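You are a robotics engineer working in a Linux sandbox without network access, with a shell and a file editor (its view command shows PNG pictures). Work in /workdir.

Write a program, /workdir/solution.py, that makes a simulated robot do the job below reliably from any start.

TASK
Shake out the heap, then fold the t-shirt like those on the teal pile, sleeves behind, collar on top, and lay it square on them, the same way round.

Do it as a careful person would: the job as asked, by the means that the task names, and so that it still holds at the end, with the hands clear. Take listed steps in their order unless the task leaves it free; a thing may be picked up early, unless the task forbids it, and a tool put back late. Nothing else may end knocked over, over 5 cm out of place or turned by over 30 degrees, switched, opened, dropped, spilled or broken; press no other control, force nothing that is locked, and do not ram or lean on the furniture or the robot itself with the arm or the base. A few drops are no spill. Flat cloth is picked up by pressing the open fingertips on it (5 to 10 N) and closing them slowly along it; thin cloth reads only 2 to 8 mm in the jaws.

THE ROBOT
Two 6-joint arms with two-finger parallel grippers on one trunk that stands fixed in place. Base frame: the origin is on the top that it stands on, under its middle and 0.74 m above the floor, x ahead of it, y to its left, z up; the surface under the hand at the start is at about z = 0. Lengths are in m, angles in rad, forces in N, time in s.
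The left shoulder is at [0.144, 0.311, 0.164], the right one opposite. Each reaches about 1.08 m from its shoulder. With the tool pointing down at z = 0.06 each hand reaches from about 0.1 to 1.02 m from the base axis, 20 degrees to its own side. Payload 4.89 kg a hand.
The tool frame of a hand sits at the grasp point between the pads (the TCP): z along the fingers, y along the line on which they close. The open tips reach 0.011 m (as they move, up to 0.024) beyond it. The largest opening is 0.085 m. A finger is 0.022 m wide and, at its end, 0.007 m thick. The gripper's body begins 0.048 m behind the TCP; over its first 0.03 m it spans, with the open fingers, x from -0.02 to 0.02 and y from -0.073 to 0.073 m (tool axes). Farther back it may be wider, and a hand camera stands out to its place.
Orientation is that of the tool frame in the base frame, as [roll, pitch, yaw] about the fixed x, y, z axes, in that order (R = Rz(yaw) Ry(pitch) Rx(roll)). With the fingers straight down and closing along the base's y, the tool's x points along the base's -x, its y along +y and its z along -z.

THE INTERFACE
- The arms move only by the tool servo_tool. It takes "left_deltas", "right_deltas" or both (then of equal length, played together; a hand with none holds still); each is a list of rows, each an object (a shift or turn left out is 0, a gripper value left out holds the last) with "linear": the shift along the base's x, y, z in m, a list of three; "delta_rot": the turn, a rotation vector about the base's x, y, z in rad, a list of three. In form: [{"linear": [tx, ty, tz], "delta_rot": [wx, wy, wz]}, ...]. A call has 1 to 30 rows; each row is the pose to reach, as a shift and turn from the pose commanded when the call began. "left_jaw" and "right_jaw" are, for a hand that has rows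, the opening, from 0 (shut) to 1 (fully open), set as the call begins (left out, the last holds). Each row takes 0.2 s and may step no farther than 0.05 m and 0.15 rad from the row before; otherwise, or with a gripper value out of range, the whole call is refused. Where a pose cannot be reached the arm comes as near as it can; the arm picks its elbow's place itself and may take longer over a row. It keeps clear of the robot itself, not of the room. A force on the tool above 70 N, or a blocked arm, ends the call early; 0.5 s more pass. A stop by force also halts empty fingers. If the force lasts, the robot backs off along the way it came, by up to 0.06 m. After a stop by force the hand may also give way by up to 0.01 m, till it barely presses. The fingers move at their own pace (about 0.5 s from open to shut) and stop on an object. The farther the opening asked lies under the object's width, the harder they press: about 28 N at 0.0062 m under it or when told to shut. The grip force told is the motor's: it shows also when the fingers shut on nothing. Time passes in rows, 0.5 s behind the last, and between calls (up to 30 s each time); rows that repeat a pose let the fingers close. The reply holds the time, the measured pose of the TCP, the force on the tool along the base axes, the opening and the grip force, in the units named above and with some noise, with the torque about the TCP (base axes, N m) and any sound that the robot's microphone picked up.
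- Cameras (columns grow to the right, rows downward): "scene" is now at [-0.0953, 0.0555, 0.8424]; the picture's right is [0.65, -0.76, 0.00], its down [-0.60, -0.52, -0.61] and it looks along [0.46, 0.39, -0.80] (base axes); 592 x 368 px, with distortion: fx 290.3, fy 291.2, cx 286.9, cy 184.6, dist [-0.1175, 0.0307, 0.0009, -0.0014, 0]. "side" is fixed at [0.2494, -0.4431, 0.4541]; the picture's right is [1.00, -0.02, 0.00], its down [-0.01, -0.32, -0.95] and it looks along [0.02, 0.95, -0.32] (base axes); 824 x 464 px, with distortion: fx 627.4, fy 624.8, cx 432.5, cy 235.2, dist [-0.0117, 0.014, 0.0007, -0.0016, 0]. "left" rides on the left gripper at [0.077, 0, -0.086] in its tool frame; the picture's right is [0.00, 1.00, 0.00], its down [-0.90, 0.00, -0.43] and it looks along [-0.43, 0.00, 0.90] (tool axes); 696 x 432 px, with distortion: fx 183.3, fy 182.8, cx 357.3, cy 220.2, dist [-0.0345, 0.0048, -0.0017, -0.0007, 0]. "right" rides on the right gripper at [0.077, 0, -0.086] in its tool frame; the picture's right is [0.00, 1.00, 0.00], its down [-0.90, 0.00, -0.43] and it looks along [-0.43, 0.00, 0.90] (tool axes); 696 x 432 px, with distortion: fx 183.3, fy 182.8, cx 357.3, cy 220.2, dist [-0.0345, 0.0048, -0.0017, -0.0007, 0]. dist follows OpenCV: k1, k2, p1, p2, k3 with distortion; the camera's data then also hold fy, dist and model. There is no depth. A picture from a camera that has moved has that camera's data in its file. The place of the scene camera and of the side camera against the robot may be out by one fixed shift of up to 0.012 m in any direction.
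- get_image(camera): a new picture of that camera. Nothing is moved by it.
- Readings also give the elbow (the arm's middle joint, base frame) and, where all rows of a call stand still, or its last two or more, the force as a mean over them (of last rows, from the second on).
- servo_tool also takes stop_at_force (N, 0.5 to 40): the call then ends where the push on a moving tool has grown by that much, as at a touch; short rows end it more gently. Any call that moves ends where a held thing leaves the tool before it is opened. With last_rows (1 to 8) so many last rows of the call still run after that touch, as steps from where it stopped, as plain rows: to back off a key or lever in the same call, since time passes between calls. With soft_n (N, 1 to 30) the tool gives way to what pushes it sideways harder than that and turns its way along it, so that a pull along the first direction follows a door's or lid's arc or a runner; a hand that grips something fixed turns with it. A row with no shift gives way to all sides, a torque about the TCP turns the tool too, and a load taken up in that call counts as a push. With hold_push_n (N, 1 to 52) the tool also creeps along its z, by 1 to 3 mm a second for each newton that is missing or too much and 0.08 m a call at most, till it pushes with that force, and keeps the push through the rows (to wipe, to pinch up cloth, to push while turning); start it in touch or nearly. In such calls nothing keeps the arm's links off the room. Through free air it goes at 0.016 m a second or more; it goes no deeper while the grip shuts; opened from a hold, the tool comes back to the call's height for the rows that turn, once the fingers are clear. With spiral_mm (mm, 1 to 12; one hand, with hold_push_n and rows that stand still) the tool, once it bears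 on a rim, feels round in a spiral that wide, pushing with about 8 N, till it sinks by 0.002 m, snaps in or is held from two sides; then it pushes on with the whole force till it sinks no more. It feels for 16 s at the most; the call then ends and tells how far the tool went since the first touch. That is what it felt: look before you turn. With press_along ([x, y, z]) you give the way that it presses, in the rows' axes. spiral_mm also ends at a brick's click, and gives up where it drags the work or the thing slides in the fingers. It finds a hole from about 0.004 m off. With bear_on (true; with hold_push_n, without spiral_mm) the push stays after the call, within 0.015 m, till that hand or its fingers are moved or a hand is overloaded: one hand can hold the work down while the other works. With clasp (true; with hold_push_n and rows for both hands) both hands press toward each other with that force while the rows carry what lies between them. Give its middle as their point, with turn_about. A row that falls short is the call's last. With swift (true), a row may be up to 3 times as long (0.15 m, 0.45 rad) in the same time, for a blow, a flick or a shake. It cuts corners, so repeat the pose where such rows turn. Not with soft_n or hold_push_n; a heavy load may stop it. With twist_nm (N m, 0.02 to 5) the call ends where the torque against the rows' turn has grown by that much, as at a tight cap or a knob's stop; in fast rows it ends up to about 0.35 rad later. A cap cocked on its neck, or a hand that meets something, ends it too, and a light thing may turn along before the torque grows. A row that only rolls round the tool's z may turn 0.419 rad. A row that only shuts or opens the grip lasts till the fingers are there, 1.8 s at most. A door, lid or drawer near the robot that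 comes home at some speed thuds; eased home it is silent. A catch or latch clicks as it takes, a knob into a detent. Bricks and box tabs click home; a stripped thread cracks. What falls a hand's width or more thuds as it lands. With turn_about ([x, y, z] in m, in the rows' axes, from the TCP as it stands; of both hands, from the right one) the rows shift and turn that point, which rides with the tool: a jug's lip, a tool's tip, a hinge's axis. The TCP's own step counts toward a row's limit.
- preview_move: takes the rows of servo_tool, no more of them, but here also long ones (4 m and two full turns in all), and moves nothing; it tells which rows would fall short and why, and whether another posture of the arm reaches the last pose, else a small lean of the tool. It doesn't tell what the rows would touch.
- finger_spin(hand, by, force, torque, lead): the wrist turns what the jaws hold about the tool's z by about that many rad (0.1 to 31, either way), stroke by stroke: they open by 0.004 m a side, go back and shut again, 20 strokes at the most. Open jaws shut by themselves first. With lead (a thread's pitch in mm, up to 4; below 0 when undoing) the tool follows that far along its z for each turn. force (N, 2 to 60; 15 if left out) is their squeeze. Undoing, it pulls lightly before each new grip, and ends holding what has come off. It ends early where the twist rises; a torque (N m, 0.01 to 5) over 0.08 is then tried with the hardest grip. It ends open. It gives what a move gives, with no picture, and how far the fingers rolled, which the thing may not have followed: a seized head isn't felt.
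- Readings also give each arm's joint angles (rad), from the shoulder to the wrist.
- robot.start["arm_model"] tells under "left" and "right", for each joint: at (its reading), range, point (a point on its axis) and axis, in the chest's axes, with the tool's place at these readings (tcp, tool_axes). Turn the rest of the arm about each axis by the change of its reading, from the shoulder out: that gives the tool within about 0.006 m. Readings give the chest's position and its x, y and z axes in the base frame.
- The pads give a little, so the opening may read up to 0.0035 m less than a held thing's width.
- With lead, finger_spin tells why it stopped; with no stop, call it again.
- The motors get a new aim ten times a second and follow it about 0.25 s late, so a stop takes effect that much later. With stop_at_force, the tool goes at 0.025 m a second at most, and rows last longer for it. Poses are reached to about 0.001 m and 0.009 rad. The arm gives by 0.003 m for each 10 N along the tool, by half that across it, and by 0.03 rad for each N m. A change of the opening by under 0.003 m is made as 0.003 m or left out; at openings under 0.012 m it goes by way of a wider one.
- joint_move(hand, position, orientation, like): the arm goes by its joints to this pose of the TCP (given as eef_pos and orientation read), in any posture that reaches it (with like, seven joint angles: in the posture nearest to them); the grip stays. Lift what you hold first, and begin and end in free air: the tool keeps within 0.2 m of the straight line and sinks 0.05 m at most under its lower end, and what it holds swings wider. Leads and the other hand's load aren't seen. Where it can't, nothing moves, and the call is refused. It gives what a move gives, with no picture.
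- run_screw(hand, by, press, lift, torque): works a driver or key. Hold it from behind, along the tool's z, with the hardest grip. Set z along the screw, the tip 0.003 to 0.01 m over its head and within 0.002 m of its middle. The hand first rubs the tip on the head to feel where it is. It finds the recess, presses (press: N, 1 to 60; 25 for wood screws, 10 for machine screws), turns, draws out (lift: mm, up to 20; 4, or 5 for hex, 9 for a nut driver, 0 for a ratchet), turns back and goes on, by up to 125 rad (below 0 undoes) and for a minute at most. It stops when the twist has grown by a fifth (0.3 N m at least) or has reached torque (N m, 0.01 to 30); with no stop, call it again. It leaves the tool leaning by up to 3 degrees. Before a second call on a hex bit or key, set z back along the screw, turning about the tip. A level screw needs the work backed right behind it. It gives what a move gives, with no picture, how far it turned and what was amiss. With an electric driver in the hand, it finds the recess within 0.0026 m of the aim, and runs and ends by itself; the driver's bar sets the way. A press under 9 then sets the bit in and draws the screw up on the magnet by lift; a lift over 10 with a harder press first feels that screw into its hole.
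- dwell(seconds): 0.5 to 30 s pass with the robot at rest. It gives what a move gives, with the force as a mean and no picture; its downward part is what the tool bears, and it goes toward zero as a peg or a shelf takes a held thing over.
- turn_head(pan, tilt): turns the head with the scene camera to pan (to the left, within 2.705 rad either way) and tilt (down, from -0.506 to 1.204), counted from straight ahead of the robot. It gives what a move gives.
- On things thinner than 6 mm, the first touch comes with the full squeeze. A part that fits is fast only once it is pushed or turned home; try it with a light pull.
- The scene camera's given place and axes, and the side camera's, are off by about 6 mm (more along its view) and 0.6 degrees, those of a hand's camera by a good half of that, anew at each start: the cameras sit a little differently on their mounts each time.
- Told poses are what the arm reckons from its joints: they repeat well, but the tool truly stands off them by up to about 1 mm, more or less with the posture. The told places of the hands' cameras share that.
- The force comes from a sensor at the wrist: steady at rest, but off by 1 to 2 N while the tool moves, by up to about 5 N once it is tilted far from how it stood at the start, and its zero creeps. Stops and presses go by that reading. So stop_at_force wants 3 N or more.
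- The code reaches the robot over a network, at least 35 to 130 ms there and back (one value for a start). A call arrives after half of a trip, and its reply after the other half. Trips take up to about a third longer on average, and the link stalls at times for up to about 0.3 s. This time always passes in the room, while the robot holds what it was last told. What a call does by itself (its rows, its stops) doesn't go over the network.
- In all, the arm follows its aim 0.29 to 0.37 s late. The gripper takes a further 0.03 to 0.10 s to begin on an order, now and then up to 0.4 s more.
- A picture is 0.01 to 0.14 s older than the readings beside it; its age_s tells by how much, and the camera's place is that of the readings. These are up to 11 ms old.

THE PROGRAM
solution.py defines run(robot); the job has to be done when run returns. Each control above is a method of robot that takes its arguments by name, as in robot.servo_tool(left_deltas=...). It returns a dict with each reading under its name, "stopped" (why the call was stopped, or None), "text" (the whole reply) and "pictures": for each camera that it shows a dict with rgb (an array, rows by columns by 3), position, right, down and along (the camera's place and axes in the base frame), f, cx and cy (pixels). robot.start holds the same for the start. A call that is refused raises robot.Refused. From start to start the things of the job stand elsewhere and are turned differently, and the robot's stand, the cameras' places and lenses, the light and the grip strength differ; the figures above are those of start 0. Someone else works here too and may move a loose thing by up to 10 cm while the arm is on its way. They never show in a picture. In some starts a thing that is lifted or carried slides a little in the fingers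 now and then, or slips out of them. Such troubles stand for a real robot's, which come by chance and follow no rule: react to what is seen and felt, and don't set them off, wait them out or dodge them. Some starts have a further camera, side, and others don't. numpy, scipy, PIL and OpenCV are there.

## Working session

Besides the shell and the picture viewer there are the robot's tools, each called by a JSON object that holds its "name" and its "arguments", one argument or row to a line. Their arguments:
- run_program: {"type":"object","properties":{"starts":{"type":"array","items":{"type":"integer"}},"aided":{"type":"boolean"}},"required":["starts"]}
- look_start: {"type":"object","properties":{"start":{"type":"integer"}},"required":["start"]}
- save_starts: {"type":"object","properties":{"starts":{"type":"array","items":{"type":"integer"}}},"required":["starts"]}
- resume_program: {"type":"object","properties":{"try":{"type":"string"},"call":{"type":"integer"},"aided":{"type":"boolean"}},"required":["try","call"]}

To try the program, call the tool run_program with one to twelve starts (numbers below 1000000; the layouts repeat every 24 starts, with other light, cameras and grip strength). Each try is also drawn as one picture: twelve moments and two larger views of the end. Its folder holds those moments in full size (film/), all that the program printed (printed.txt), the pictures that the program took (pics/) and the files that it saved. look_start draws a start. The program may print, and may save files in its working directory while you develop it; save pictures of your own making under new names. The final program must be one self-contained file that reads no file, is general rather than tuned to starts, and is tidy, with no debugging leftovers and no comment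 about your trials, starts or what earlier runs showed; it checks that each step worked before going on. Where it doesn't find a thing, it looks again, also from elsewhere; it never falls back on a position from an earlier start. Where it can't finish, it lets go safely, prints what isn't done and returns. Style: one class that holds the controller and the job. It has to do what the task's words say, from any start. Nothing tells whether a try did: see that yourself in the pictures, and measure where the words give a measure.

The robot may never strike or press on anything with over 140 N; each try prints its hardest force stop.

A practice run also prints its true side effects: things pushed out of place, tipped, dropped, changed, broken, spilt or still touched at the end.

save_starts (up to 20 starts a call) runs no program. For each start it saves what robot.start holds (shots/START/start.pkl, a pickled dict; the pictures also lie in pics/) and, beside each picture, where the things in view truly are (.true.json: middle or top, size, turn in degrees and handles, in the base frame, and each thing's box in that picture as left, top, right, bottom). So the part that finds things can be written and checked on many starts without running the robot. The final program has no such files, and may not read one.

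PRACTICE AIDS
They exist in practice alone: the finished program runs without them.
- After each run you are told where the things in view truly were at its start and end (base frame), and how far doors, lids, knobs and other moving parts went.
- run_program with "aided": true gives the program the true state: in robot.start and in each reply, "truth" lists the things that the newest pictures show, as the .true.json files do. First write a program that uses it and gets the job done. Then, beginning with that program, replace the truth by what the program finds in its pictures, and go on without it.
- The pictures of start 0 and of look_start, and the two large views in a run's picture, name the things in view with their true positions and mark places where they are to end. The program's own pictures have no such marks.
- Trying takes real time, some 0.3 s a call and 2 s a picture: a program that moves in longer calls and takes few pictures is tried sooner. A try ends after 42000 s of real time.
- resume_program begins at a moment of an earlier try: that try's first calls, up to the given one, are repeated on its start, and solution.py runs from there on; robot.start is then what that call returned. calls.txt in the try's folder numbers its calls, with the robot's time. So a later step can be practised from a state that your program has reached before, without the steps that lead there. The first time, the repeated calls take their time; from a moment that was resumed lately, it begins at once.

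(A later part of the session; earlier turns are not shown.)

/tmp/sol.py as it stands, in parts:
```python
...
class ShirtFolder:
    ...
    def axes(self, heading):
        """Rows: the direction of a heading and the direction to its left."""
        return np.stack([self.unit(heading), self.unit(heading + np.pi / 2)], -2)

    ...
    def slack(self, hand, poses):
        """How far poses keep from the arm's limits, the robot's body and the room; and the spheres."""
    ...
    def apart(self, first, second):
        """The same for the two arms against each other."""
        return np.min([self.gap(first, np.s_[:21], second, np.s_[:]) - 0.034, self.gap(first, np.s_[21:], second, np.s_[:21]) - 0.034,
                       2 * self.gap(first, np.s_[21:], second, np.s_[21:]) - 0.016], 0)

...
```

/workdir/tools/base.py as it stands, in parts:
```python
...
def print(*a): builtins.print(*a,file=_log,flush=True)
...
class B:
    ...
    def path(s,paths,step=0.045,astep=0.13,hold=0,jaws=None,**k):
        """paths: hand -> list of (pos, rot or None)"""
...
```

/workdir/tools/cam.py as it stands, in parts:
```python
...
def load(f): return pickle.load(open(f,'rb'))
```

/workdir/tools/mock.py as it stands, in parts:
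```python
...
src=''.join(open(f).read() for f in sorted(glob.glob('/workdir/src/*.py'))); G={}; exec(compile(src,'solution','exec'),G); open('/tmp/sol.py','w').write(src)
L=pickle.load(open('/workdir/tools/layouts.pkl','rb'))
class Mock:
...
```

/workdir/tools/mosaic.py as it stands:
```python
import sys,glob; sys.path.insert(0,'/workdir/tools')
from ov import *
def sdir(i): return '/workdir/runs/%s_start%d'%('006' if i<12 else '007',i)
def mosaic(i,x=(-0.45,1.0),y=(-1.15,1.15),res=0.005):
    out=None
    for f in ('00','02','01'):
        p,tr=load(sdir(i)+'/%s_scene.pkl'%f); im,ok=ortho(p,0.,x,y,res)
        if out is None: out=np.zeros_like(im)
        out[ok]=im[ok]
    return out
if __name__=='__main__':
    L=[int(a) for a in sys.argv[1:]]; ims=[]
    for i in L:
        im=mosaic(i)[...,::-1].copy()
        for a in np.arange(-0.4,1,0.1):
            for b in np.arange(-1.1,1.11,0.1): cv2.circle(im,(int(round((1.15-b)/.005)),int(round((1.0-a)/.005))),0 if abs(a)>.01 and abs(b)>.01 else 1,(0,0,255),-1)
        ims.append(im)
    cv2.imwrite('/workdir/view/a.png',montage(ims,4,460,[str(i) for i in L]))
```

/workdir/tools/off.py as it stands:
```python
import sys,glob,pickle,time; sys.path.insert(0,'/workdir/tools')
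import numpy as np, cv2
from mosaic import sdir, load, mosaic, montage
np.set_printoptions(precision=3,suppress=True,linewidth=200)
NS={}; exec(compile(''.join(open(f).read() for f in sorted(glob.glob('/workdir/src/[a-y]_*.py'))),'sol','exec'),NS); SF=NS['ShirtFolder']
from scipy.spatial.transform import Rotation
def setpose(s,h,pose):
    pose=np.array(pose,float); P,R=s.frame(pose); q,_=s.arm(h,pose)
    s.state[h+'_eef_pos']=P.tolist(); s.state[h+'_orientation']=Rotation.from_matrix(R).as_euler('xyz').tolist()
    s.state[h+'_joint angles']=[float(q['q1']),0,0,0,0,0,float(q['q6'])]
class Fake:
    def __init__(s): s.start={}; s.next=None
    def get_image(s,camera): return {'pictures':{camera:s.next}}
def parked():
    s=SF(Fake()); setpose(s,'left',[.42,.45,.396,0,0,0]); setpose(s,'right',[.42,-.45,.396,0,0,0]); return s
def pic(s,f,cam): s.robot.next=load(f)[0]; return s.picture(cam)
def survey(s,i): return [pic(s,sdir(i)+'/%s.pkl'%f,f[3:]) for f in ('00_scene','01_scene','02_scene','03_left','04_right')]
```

View /workdir/view/a.png

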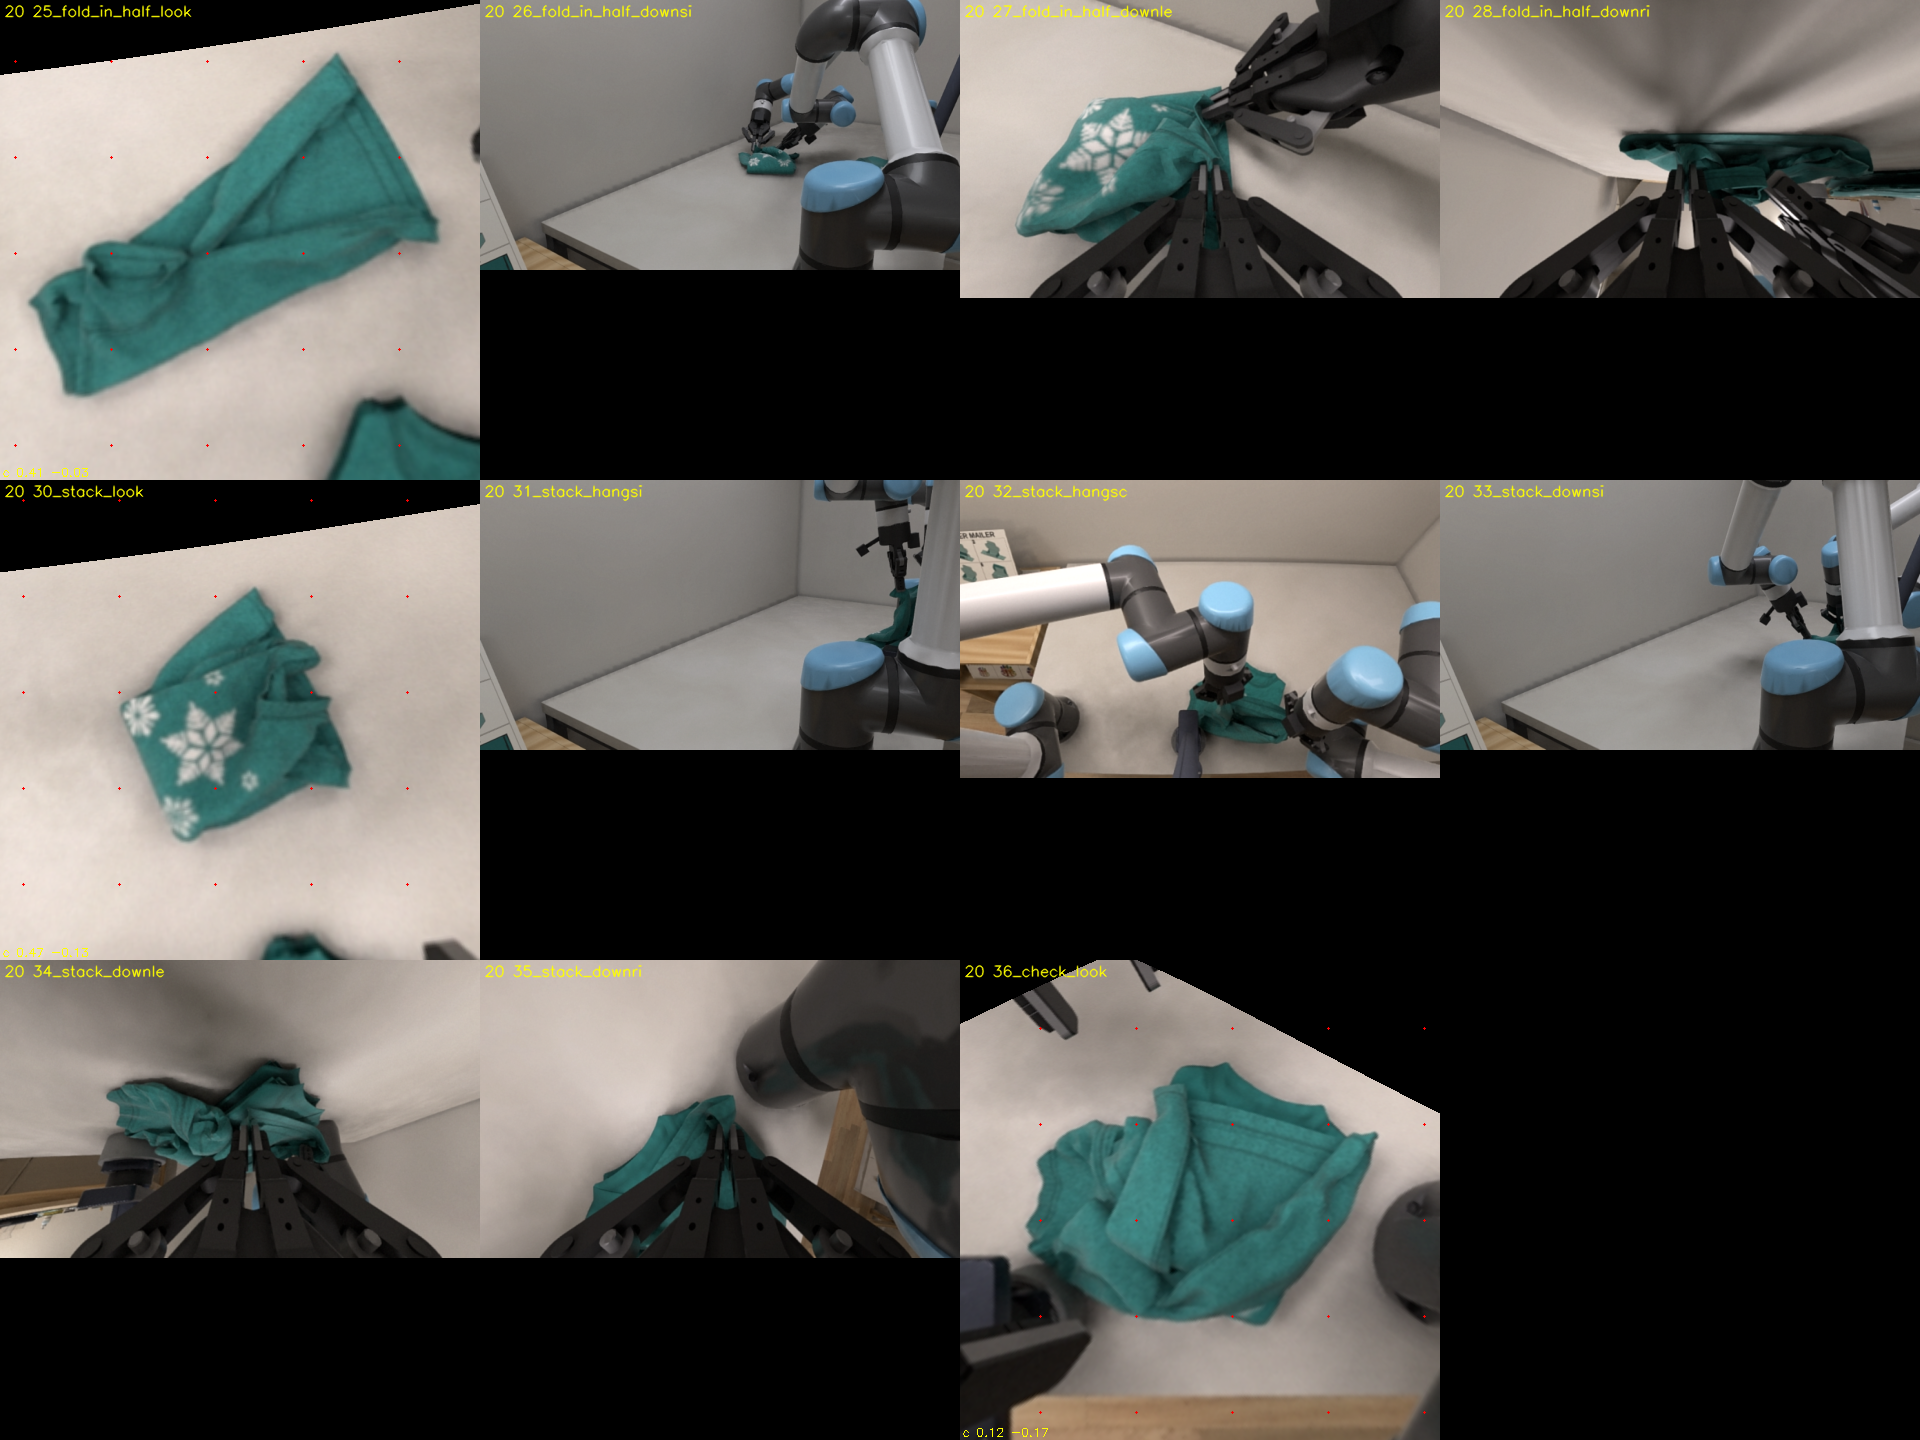

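```bash
cd /workdir
cat > /tmp/t.py <<'EOF'
import sys; sys.path.insert(0,'/workdir/tools')
from off import *
L=pickle.load(open('/workdir/tools/layouts.pkl','rb'))
g=np.arange(-1.2,1.21,0.1); A,B=np.meshgrid(g,g,indexing='ij'); ok=np.hypot(A,B)<1.21; ab=np.c_[A[ok],B[ok]]
for i in range(24):
    s=parked(); s.table=L[i]['table']; s.pile=p=L[i]['pile']; ax=s.axes(p['heading'])
    def cand(h,lat,close,back=0.095):
        tip=p['centre']+np.array([-back,lat])@ax; out=[]
        for yaw in p['heading']+close+np.pi*np.arange(-2,3):
            P=np.c_[np.tile([*tip,p['top']+0.02,yaw],(len(ab),1)),ab@ax]; sl,sp=s.slack(h,P); k=sl>0.002
            out.append((P[k],sp[k],ab[k]))
        return [np.concatenate(x) for x in zip(*out)]
    o='%2d %s %4.0f |'%(i,p['centre'],np.degrees(p['heading']))
    for h in ('left','right'):
        P,sp,l=cand(h,0,np.pi/2)
        if len(P): k=(np.maximum(l[:,0]+0.3,0)**2+l[:,1]**2).argmin(); o+=' %s %s n%d'%(h[0],l[k],len(P))
        else: o+=' %s none'%h[0]
    sg=np.sign(np.cos(p['heading']))
    for name,lat,close,back in (('along',0.055,np.pi/2,0.095),('across',0.075,0,0.09)):
        a=cand('left',sg*lat,close,back); b=cand('right',-sg*lat,close,back)
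        if len(a[0]) and len(b[0]):
            ap=s.apart(a[1][:,None].astype('f4'),b[1][None].astype('f4')) if len(a[0])*len(b[0])<40000 else None
            if ap is None:
                ka=np.argsort((a[2]**2).sum(1))[:200]; kb=np.argsort((b[2]**2).sum(1))[:200]; a=[x[ka] for x in a]; b=[x[kb] for x in b]; ap=s.apart(a[1][:,None].astype('f4'),b[1][None].astype('f4'))
            c=(a[2]**2).sum(1)[:,None]+(b[2]**2).sum(1)+100*(ap<0.002); x,y=np.unravel_index(c.argmin(),c.shape)
            o+=' | %s %s %s'%(name,a[2][x],b[2][y]) if c.min()<100 else ' | %s clash'%name
        else: o+=' | %s none %d %d'%(name,len(a[0]),len(b[0]))
    print(o.replace('  ',' '),flush=True)
EOF
tools/py /tmp/t.py; python3 -c "
import pickle; s=pickle.load(open('/workdir/shots/0/start.pkl','rb')); print([j['range'] for j in s['arm_model']['right']['joints']] if 'joints' in s['arm_model']['right'] else s['arm_model']['right'])"
```

```text
 0 [ 0.038 -0.202]  -3 | l [-0.3 0. ] n227 r [-0.8 0. ] n262 | along [0.4 0. ] [-0.3 -0.1] | across [ 0.3 -0.1] [-0.1 0. ]
 1 [ 0.085 -0.175]  9 | l [-0.5 0. ] n258 r [-1.2 0. ] n306 | along [0.5 0. ] [-0.4 0.1] | across [0.3 0.1] [-0.2 0.2]
 2 [ 0.112 -0.212]  -6 | l [-0.6 0. ] n351 r [-1. 0.] n306 | along [0.2 0.1] [-0.5 0.1] | across [0.1 0. ] [-0.4 0.1]
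 3 [0.378 0.195] 173 | l [-1.1 0. ] n824 r [-1. 0.] n661 | along [ 0. -0.2] [0. 0.2] | across [0. 0.] [0. 0.]
 4 [0.066 0.21 ]  -9 | l [-0.8 0. ] n245 r [-0.4 0. ] n235 | along [-0.4 0. ] [ 0.5 -0.2] | across [-0.5 -0.2] [0.2 0.1]
 5 [0.315 0.014] -147 | l [-0.6 0. ] n613 r [-1. 0.] n832 | along [ 0. -0.2] [0. 0.2] | across [0. 0.] [0. 0.]
 6 [ 0.059 -0.204]  0 | l [-0.4 0. ] n252 r [-1. 0.] n312 | along [0.4 0. ] [-0.4 0. ] | across [0.3 0. ] [-0.2 0.1]
 7 [ 0.001 -0.2 ]  14 | l [-0.3 -0.1] n161 r [-1. 0.] n324 | along [ 0.4 -0.2] [-0.4 -0.2] | across [-0.1 -0.1] [-0.3 -0.1]
 8 [ 0.075 -0.19 ]  -3 | l [-0.4 0. ] n274 r [-1.1 0. ] n301 | along [0.3 0. ] [-0.4 -0.1] | across [ 0.2 -0.1] [-0.2 0. ]
 9 [0.372 0.13 ] -180 | l [-1. 0.] n840 r [-0.9 0. ] n729 | along [ 0. -0.2] [0. 0.2] | across [0. 0.] [0. 0.]
10 [ 0.097 -0.193]  -6 | l [-0.5 -0.1] n313 r [-0.8 0. ] n240 | along [0.3 0.1] [-0.4 0. ] | across [0.2 0. ] [-0.2 0.1]
11 [ 0.126 -0.175]  4 | l [-0.7 0. ] n352 r [-1.1 0. ] n305 | along [0.3 0.2] [-0.4 0.2] | across [0.1 0.2] [-0.1 0.2]
12 [ 0.114 -0.18 ]  14 | l [-0.7 0. ] n306 r [-0.4 0. ] n295 | along [0.3 0.1] [-0.7 0.3] | across [0.4 0.3] [-0.2 0.4]
13 [0.41 0.179] 177 | l [-0.9 0. ] n808 r [-0.8 0. ] n635 | along [ 0. -0.2] [0. 0.2] | across [0. 0.] [0. 0.]
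14 [ 0.022 -0.203]  -6 | l [-0.3 -0.1] n207 r [-0.8 0. ] n267 | along [ 0.4 -0.1] [-0.3 -0.2] | across [ 0.3 -0.2] [-0.2 -0.1]
15 [0.293 0.04 ] -114 | l [-1.1 0. ] n557 r [-1.1 0. ] n834 | along [ 0. -0.2] [0. 0.2] | across [0. 0.] [0. 0.]
16 [0.364 0.174] 166 | l [-1.2 0. ] n846 r [-1.1 0. ] n705 | along [ 0. -0.2] [0. 0.2] | across [0. 0.] [0. 0.]
17 [ 0.11 -0.21]  -2 | l [-0.6 0. ] n338 r [-0.9 0. ] n281 | along [0.2 0.2] [-0.5 0.2] | across [0.2 0.2] [-0.3 0.3]
18 [ 0.056 -0.19 ]  -7 | l [-0.4 -0.1] n251 r [-0.9 0. ] n267 | along [0.4 0. ] [-0.3 -0.1] | across [0.3 0. ] [-0.1 0. ]
19 [ 0.008 -0.179]  -0 | l [-0.2 -0.1] n181 r [-0.7 0. ] n250 | along [ 0.4 -0.2] [-0.3 -0.2] | across [ 0.3 -0.3] [-0.2 -0.2]
20 [ 0.125 -0.18 ] -23 | l [-0.2 -0.3] n416 r [-0.8 0. ] n300 | along [0. 0.3] [-0.1 -0.1] | across [0. 0.] [0. 0.]
21 [0.341 0.172] 174 | l [-1.2 0. ] n812 r [-1.2 0. ] n726 | along [ 0. -0.2] [0. 0.2] | across [0. 0.] [0. 0.]
22 [0.393 0.185] 164 | l [-1.2 0. ] n860 r [-1.1 0. ] n678 | along [ 0. -0.2] [0. 0.2] | across [0. 0.] [0. 0.]
23 [0.354 0.107] -167 | l [-1.2 0. ] n835 r [-1. 0.] n774 | along [ 0. -0.2] [0. 0.2] | across [0. 0.] [0. 0.]
{'at': [0.64403, 0.29967, 0.0, 1.3816, 1.67988, 1.57219, 0.6435], 'range': [[-2.96706, 2.96706], [-1.65806, 1.95477], [0.0, 0.0], [0.03491, 2.86234], [-1.15192, 4.76475], [-2.96706, 2.96706], [-3.05433, 3.05433]], 'point': [[0.06, -0.42, 0.0], [-0.0229, -0.3096, 0.0], [-0.0229, -0.3096, 0.0], [0.1561, -0.3391, 0.4061], [0.4677, -0.1051, 0.3629], [0.3914, -0.0036, 0.3629], [0.4714, 0.0563, 0.2628]], 'axis': [[0.0, 0.0, 1.0], [-0.6005, 0.7997, 0.0], [0.0, 0.0, 0.0], [-0.6005, 0.7997, 0.0], [0.6005, -0.7997, 0.0], [-0.7997, -0.6005, 0.0013], [-0.0002, -0.0019, -1.0]], 'slides': [False, False, False, False, False, False, False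], 'tcp': [0.4713, 0.056, 0.1207], 'tool_axes': [[-1.0, -0.0006, 0.0002], [-0.0006, 1.0, -0.0019], [-0.0002, -0.0019, -1.0]]}
```

```bash
cd /workdir; for s in 12 13; do sed -n '/PLAN shake_out/,$p' runs/022_start$s/log.txt | cut -c1-230; done; echo; sed -n '/PLAN turn_over/,$p' runs/022_start7/log.txt | cut -c1-230; for s in 20 4; do echo;  sed -n '/PLAN stack/,$p' runs/022_start$s/log.txt | cut -c1-230; done
```

```text
PLAN shake_out cost 0.6 apart 0.072
PLAN   left slack 0.015 [0.275 0.308 0.005 0.463 0.197 0.165] [ 0.445  0.277  0.04   0.475 -0.027  0.053] spin 1 leans 0.26 0.06
PLAN   right slack 0.016 [ 0.374  0.131  0.002  0.008  0.    -0.06 ] [ 0.655 -0.087  0.04   0.02  -0.199 -0.06 ] spin 1 leans 0.06 0.21
    servo_tool 6 t 26.4 real 3 L [0.275 0.308 0.09  0.46  0.197 0.178] [-0.4, -0.2, 0.6] 0.0592 R [ 0.374  0.133  0.087  0.007  0.    -0.056] [-0.1, 0.3, -0.2] 0.0601 
    servo_tool 3 t 27.8 real 36 L [0.275 0.308 0.005 0.46  0.197 0.168] [-0.3, 0.1, 1.1] 0.0592 R [ 0.374  0.131  0.002  0.007 -0.002 -0.062] [0.3, 0.0, 0.4] 0.0601 
    servo_tool 1 t 29.7 real 76 L [0.275 0.308 0.003 0.459 0.194 0.162] [-1.0, 0.3, 6.2] 0.0424 R [ 0.374  0.131 -0.     0.009 -0.002 -0.07 ] [-0.7, -0.7, 6.3] 0.0424 
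    servo_tool 1 t 31.0 real 58 L [0.276 0.307 0.005 0.461 0.19  0.167] [0.2, -1.2, 7.8] 0.0265 R [ 0.375  0.132  0.002  0.009 -0.004 -0.077] [0.2, 1.9, 8.6] 0.0275 
    servo_tool 1 t 32.4 real 62 L [0.276 0.307 0.006 0.46  0.196 0.168] [0.7, -0.7, 6.6] 0.0145 R [ 0.374  0.133  0.003  0.009 -0.006 -0.07 ] [0.5, 2.3, 8.5] 0.0147 
    servo_tool 4 t 38.7 real 301 L [0.274 0.307 0.015 0.461 0.2   0.162] [0.3, -0.3, -0.4] 0.0071 R [ 0.373  0.131  0.011  0.009 -0.004 -0.067] [0.5, 0.4, -0.5] 0.0057 
PINCH shake_out [0.0071, 0.0057]
    servo_tool 17 t 43.1 real 173 L [ 0.151  0.107  0.4    0.475 -0.029  0.053] [0.1, -0.1, 0.8] 0.0 R [ 0.361 -0.257  0.399  0.018  0.001 -0.062] [-0.4, 0.0, -0.9] 0.0057 stopped in row 17 (left hand): the held thing left the too
FAIL shake_out 43.1 a move was stopped: stopped in row 17 (left hand): the held thing left the tool; the commanded pose is now the measured one
FAIL spread_out 43.1 a move was stopped: stopped in row 17 (left hand): the held thing left the tool; the commanded pose is now the measured one
STEP let_go 43.1 ()
    servo_tool 14 t 46.7 real 102 L [ 0.444  0.277  0.055  0.475 -0.025  0.054] [-0.5, 0.1, 0.2] 0.0 R [ 0.654 -0.087  0.055  0.016 -0.194 -0.058] [-0.3, -0.1, -0.2] 0.0057 
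    servo_tool 5 t 48.6 real 38 L [ 0.444  0.277  0.141  0.475 -0.029  0.052] [-0.4, 0.2, 0.1] 0.042 R [ 0.655 -0.087  0.14   0.016 -0.194 -0.06 ] [-0.3, -0.2, -1.2] 0.0424 
DONE let_go 48.6 None 
PLAN shake_out cost 1.5 apart 0.047
PLAN   left slack 0.022 [ 0.231 -0.138  0.002 -1.193  0.056  0.022] [ 0.23   0.09   0.04  -1.339  0.058  0.014] spin -8 leans 0.06 0.06
PLAN   right slack 0.018 [ 0.26  -0.334  0.006  0.101  0.379 -0.022] [ 0.23  -0.33   0.04  -0.044  0.294  0.237] spin -8 leans 0.38 0.38
    servo_tool 9 t 25.0 real 3 L [ 0.23  -0.138  0.087 -1.196  0.055  0.024] [0.1, 0.3, -0.1] 0.0593 R [ 0.26  -0.334  0.092  0.097  0.384 -0.027] [-0.5, -0.2, 1.7] 0.06 
    servo_tool 3 t 26.3 real 27 L [ 0.232 -0.138  0.002 -1.196  0.054  0.021] [0.0, 0.0, 0.4] 0.0593 R [ 0.259 -0.334  0.007  0.106  0.382 -0.024] [-1.6, -0.2, 3.5] 0.0605 
    servo_tool 1 t 27.4 real 53 L [ 0.231 -0.138  0.001 -1.196  0.054  0.021] [-0.4, -0.1, 0.2] 0.0425 R [ 0.26  -0.334  0.007  0.108  0.382 -0.027] [-1.5, 0.3, 7.0] 0.0427 
    servo_tool 1 t 29.2 real 87 L [ 0.231 -0.139  0.001 -1.198  0.058  0.023] [-1.0, -1.4, 7.1] 0.0264 R [ 0.26  -0.334  0.009  0.107  0.379 -0.026] [-0.1, -0.2, 8.4] 0.0264 
    servo_tool 1 t 30.3 real 50 L [ 0.231 -0.139  0.002 -1.198  0.057  0.024] [-1.4, -1.3, 7.2] 0.0127 R [ 0.26  -0.333  0.01   0.106  0.377 -0.022] [-0.3, 1.7, 8.2] 0.0139 
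    servo_tool 1 t 35.9 real 275 L [ 0.231 -0.139  0.002 -1.192  0.053  0.023] [-1.7, -0.8, 9.4] 0.0048 R [ 0.26  -0.334  0.009  0.106  0.375 -0.026] [-0.4, 1.4, 8.3] 0.0055 
PINCH shake_out [0.0048, 0.0055]
    servo_tool 20 t 41.0 real 206 L [ 0.571  0.091  0.396 -1.336  0.061  0.009] [-0.5, -0.2, -0.6] 0.0048 R [ 0.569 -0.33   0.398 -0.044  0.208 -0.057] [-1.6, -0.4, 0.8] 0.0 stopped in row 20 (right hand): the held thing left the 
FAIL shake_out 41.0 a move was stopped: stopped in row 20 (right hand): the held thing left the tool; the commanded pose is now the measured one
FAIL spread_out 41.0 a move was stopped: stopped in row 20 (right hand): the held thing left the tool; the commanded pose is now the measured one
STEP let_go 41.0 ()
    servo_tool 14 t 44.6 real 123 L [ 0.229  0.09   0.055 -1.336  0.059  0.01 ] [0.4, -0.2, -0.2] 0.0048 R [ 0.229 -0.331  0.055 -0.046  0.295  0.238] [-0.1, -0.3, 0.6] 0.0 
    servo_tool 5 t 46.5 real 37 L [ 0.229  0.09   0.14  -1.337  0.058  0.012] [0.1, 0.2, -0.2] 0.0427 R [ 0.231 -0.33   0.14  -0.045  0.294  0.235] [-0.5, 0.5, 0.3] 0.0432 
DONE let_go 46.5 None 

PLAN turn_over cost 2.0 apart 0.019
PLAN   left slack 0.022 [ 0.332  0.294 -0.002  1.198  0.056 -0.022] [ 0.327  0.315  0.012  0.524  0.03  -0.472] spin -39 leans 0.06 0.47
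PLAN   right slack 0.035 [ 0.231  0.035 -0.002  1.198  0.056 -0.022] [ 0.083  0.174  0.012  0.524  0.327 -0.349] spin -39 leans 0.06 0.48
    servo_tool 6 t 89.6 real 43 L [ 0.332  0.293  0.083  1.195  0.056 -0.015] [-0.3, -0.7, 0.2] 0.0593 R [ 0.23   0.035  0.082  1.198  0.052 -0.015] [0.2, -0.7, 0.3] 0.0597 
    servo_tool 3 t 90.9 real 24 L [ 0.332  0.295 -0.002  1.194  0.052 -0.024] [0.1, -0.1, 0.4] 0.0593 R [ 0.231  0.035 -0.001  1.201  0.054 -0.028] [-0.5, -0.4, 0.5] 0.0597 
    servo_tool 1 t 92.3 real 37 L [ 0.334  0.294 -0.001  1.203  0.049 -0.02 ] [-0.9, -1.3, 8.3] 0.0431 R [ 0.232  0.034 -0.001  1.199  0.051 -0.023] [-0.8, -1.9, 7.2] 0.0431 
    servo_tool 1 t 93.7 real 38 L [ 0.334  0.294  0.001  1.198  0.052 -0.025] [0.8, -0.2, 8.4] 0.026 R [ 0.232  0.035  0.001  1.199  0.056 -0.025] [-0.3, -1.8, 7.9] 0.0256 
    servo_tool 1 t 95.0 real 32 L [ 0.333  0.294  0.001  1.198  0.055 -0.025] [-0.9, -0.1, 4.3] 0.0137 R [ 0.231  0.035  0.001  1.2    0.062 -0.034] [-1.0, -0.3, 7.9] 0.0144 
    servo_tool 1 t 96.6 real 51 L [ 0.333  0.294  0.002  1.198  0.058 -0.025] [-0.4, -0.5, 2.9] 0.0036 R [ 0.232  0.035  0.002  1.2    0.055 -0.031] [-0.7, 0.2, 6.6] 0.004 
PINCH turn_over [0.0036, 0.004]
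    servo_tool 24 t 102.6 real 152 L [ 0.45   0.051  0.487  0.736 -0.164 -0.04 ] [-0.2, 0.6, -0.2] 0.0036 R [ 0.242 -0.138  0.486  0.736  0.043 -0.039] [0.6, 0.1, -0.8] 0.0036 
    servo_tool 24 t 108.1 real 145 L [ 0.327  0.315  0.012  0.526  0.031 -0.472] [-0.5, -0.5, -0.6] 0.0036 R [ 0.083  0.174  0.013  0.52   0.324 -0.348] [2.5, -1.4, -0.3] 0.0036 
    servo_tool 5 t 109.3 real 34 L [ 0.306  0.353  0.01   0.526  0.026 -0.468] [0.6, -1.8, 4.6] 0.026 R [ 0.066  0.203  0.01   0.521  0.331 -0.353] [2.5, -3.5, 4.7] 0.026 
FAIL turn_over 109.3 the left hand fell short of its goal
FAIL spread_out 109.3 the left hand fell short of its goal
STEP let_go 109.3 ()
    servo_tool 5 t 111.8 real 57 L [ 0.305  0.353  0.05   0.516  0.026 -0.476] [-0.5, -0.3, -1.7] 0.0424 R [ 0.067  0.203  0.012  0.52   0.337 -0.365] [3.8, -4.5, 2.0] 0.0435 
DONE let_go 111.8 None 

PLAN stack cost 19.5 apart 0.008
PLAN   left slack 0.013 [ 0.323  0.211  0.003 -0.971 -0.017  0.291] [ 0.188 -0.147  0.062 -0.418  0.975  0.151] spin 32 leans 0.29 0.99
PLAN   right slack -0.019 [ 0.207  0.131  0.002  2.171 -0.194  0.018] [ 0.13  -0.279  0.062  2.723  1.15  -0.246] spin 32 leans 0.20 1.18
    servo_tool 9 t 149.2 real 2 L [ 0.323  0.211  0.088 -0.969 -0.018  0.296] [0.7, -0.1, -0.7] 0.0593 R [ 0.207  0.131  0.087  2.172 -0.198  0.021] [0.1, 0.0, -0.8] 0.0593 
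    servo_tool 3 t 150.5 real 8 L [ 0.323  0.21   0.004 -0.971 -0.018  0.284] [0.4, 1.3, -1.4] 0.0593 R [ 0.208  0.131  0.002  2.17  -0.198  0.018] [0.5, 0.9, 0.5] 0.0593 
    servo_tool 1 t 151.6 real 20 L [ 0.323  0.211  0.004 -0.97  -0.021  0.282] [0.4, 1.0, 2.8] 0.0424 R [ 0.207  0.131  0.004  2.173 -0.184  0.019] [-0.4, -0.3, 5.0] 0.0428 
    servo_tool 1 t 152.8 real 25 L [ 0.324  0.212  0.005 -0.968 -0.023  0.284] [2.4, 0.6, 8.2] 0.0283 R [ 0.206  0.131  0.005  2.173 -0.185  0.019] [-3.2, -1.2, 8.1] 0.0283 
    servo_tool 1 t 154.9 real 53 L [ 0.324  0.212  0.004 -0.968 -0.017  0.285] [1.5, 3.6, 8.1] 0.0144 R [ 0.207  0.131  0.004  2.174 -0.193  0.014] [-0.8, -1.2, 6.0] 0.0148 
    servo_tool 1 t 160.6 real 165 L [ 0.324  0.211  0.003 -0.969 -0.023  0.284] [2.0, 0.9, 5.3] 0.0044 R [ 0.208  0.131  0.004  2.174 -0.194  0.012] [-0.1, 0.1, 5.4] 0.0025 
PINCH stack [0.0044, 0.0025]
    servo_tool 23 t 166.2 real 146 L [ 0.184 -0.147  0.477 -0.422  0.608  0.095] [-1.2, 2.0, -0.2] 0.0029 R [ 0.127 -0.277  0.476  2.719  0.006  0.099] [0.7, 1.4, -0.5] 0.0025 
    dwell 0 t 167.8 real 39 L [ 0.185 -0.147  0.477 -0.422  0.609  0.097] [-1.2, 1.8, -0.5] 0.0029 R [ 0.127 -0.277  0.477  2.72   0.007  0.106] [0.4, 1.4, -0.6] 0.0025 
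    servo_tool 9 t 170.6 real 64 L [ 0.012 -0.068  0.236 -0.416  0.613  0.099] [-1.7, 0.8, 0.0] 0.0029 R [-0.046 -0.201  0.237  2.724  0.007  0.094] [1.1, 2.0, -0.6] 0.0025 
    servo_tool 22 t 174.3 real 92 L [ 0.14  -0.126  0.143 -0.414  0.909  0.596] [-1.8, 2.1, -2.3] 0.0029 R [ 0.075 -0.254  0.149  2.726  0.494  0.31 ] [0.2, 1.5, 0.7] 0.0025 
FAIL stack 174.3 the left hand fell short of its goal
STEP let_go 174.3 ()
    servo_tool 13 t 175.2 real 31 L [ 0.142 -0.127  0.145 -0.415  0.916  0.603] [-1.6, 1.7, -2.3] 0.0029 R [ 0.075 -0.254  0.149  2.726  0.493  0.308] [0.4, 1.8, 1.0] 0.0025 
    servo_tool 5 t 177.4 real 43 L [ 0.142 -0.126  0.231 -0.418  0.916  0.608] [-1.1, 4.4, -2.4] 0.0428 R [ 0.074 -0.254  0.233  2.725  0.489  0.305] [-0.4, -0.2, 0.4] 0.0424 
DONE let_go 177.4 None 

PLAN stack cost 7.4 apart 0.002
PLAN   left slack 0.003 [ 0.309  0.025  0.008 -0.403 -0.247  0.377] [ 0.126  0.256  0.054 -0.083  1.15  -0.075] spin 18 leans 0.45 1.15
PLAN   right slack -0.001 [ 0.265 -0.077  0.008  2.738 -0.634  0.107] [ 0.117  0.14   0.054  3.058  0.687 -0.53 ] spin 18 leans 0.64 0.87
    servo_tool 9 t 132.6 real 3 L [ 0.309  0.026  0.092 -0.409 -0.243  0.37 ] [2.2, -0.3, -0.4] 0.0593 R [ 0.265 -0.078  0.093  2.737 -0.64   0.105] [-0.4, 0.7, 0.4] 0.0593 
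    servo_tool 3 t 133.9 real 9 L [ 0.31   0.025  0.008 -0.4   -0.248  0.381] [2.1, -1.0, 1.1] 0.0593 R [ 0.266 -0.077  0.007  2.738 -0.631  0.113] [-1.0, 0.7, 3.0] 0.0597 
    servo_tool 1 t 135.0 real 23 L [ 0.31   0.025  0.009 -0.399 -0.251  0.378] [2.0, 0.0, 5.4] 0.0424 R [ 0.265 -0.076  0.009  2.738 -0.631  0.116] [-0.8, 0.0, 6.5] 0.0424 
    servo_tool 1 t 139.8 real 122 L [ 0.309  0.025  0.008 -0.399 -0.252  0.379] [1.8, 1.3, 7.1] 0.0279 R [ 0.265 -0.077  0.009  2.736 -0.629  0.114] [-3.2, -0.3, 7.4] 0.026 
    servo_tool 1 t 141.3 real 43 L [ 0.309  0.026  0.007 -0.4   -0.253  0.374] [2.0, 2.4, 6.8] 0.0141 R [ 0.265 -0.077  0.008  2.735 -0.625  0.117] [-3.5, -1.0, 7.2] 0.0144 
    servo_tool 4 t 147.6 real 206 L [ 0.308  0.025  0.017 -0.399 -0.252  0.384] [2.6, -0.6, -0.8] 0.0044 R [ 0.266 -0.077  0.019  2.739 -0.634  0.108] [0.0, 0.5, -0.6] 0.0032 
PINCH stack [0.0044, 0.0032]
    servo_tool 29 t 154.5 real 183 L [ 0.143  0.255  0.472 -0.086  0.473 -0.042] [-1.3, 0.0, 2.0] 0.0044 R [ 0.133  0.139  0.473  3.063  0.594 -0.614] [0.2, -1.3, -1.6] 0.0032 
    dwell 0 t 156.1 real 41 L [ 0.143  0.254  0.472 -0.086  0.476 -0.043] [-1.1, -0.3, 1.8] 0.0044 R [ 0.133  0.139  0.473  3.062  0.594 -0.616] [0.4, -1.3, -1.3] 0.0032 
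    servo_tool 10 t 159.2 real 84 L [-0.051  0.271  0.229 -0.087  0.087 -0.351] [-1.0, -0.3, 0.3] 0.0044 R [-0.061  0.156  0.229  3.055  0.626 -0.885] [0.1, -0.2, -2.2] 0.0032 
    servo_tool 16 t 161.4 real 72 L [ 0.051  0.262  0.171 -0.08   0.376 -0.378] [-2.2, -0.3, 1.9] 0.0044 R [ 0.043  0.147  0.168  3.061  0.695 -0.948] [-0.2, -0.7, -1.8] 0.0032 
FAIL stack 161.4 the left hand fell short of its goal
STEP let_go 161.4 ()
    servo_tool 14 t 163.6 real 66 L [ 0.068  0.26   0.167 -0.082  0.504 -0.37 ] [-2.5, -0.2, 2.2] 0.0044 R [ 0.067  0.143  0.16   3.058  0.552 -0.875] [-0.5, -0.9, -1.7] 0.0032 
    servo_tool 5 t 165.7 real 43 L [ 0.069  0.26   0.253 -0.082  0.5   -0.368] [-2.5, -0.1, 2.0] 0.0424 R [ 0.067  0.144  0.245  3.062  0.548 -0.87 ] [-0.5, -0.9, -1.8] 0.0431 
DONE let_go 165.7 None 
```

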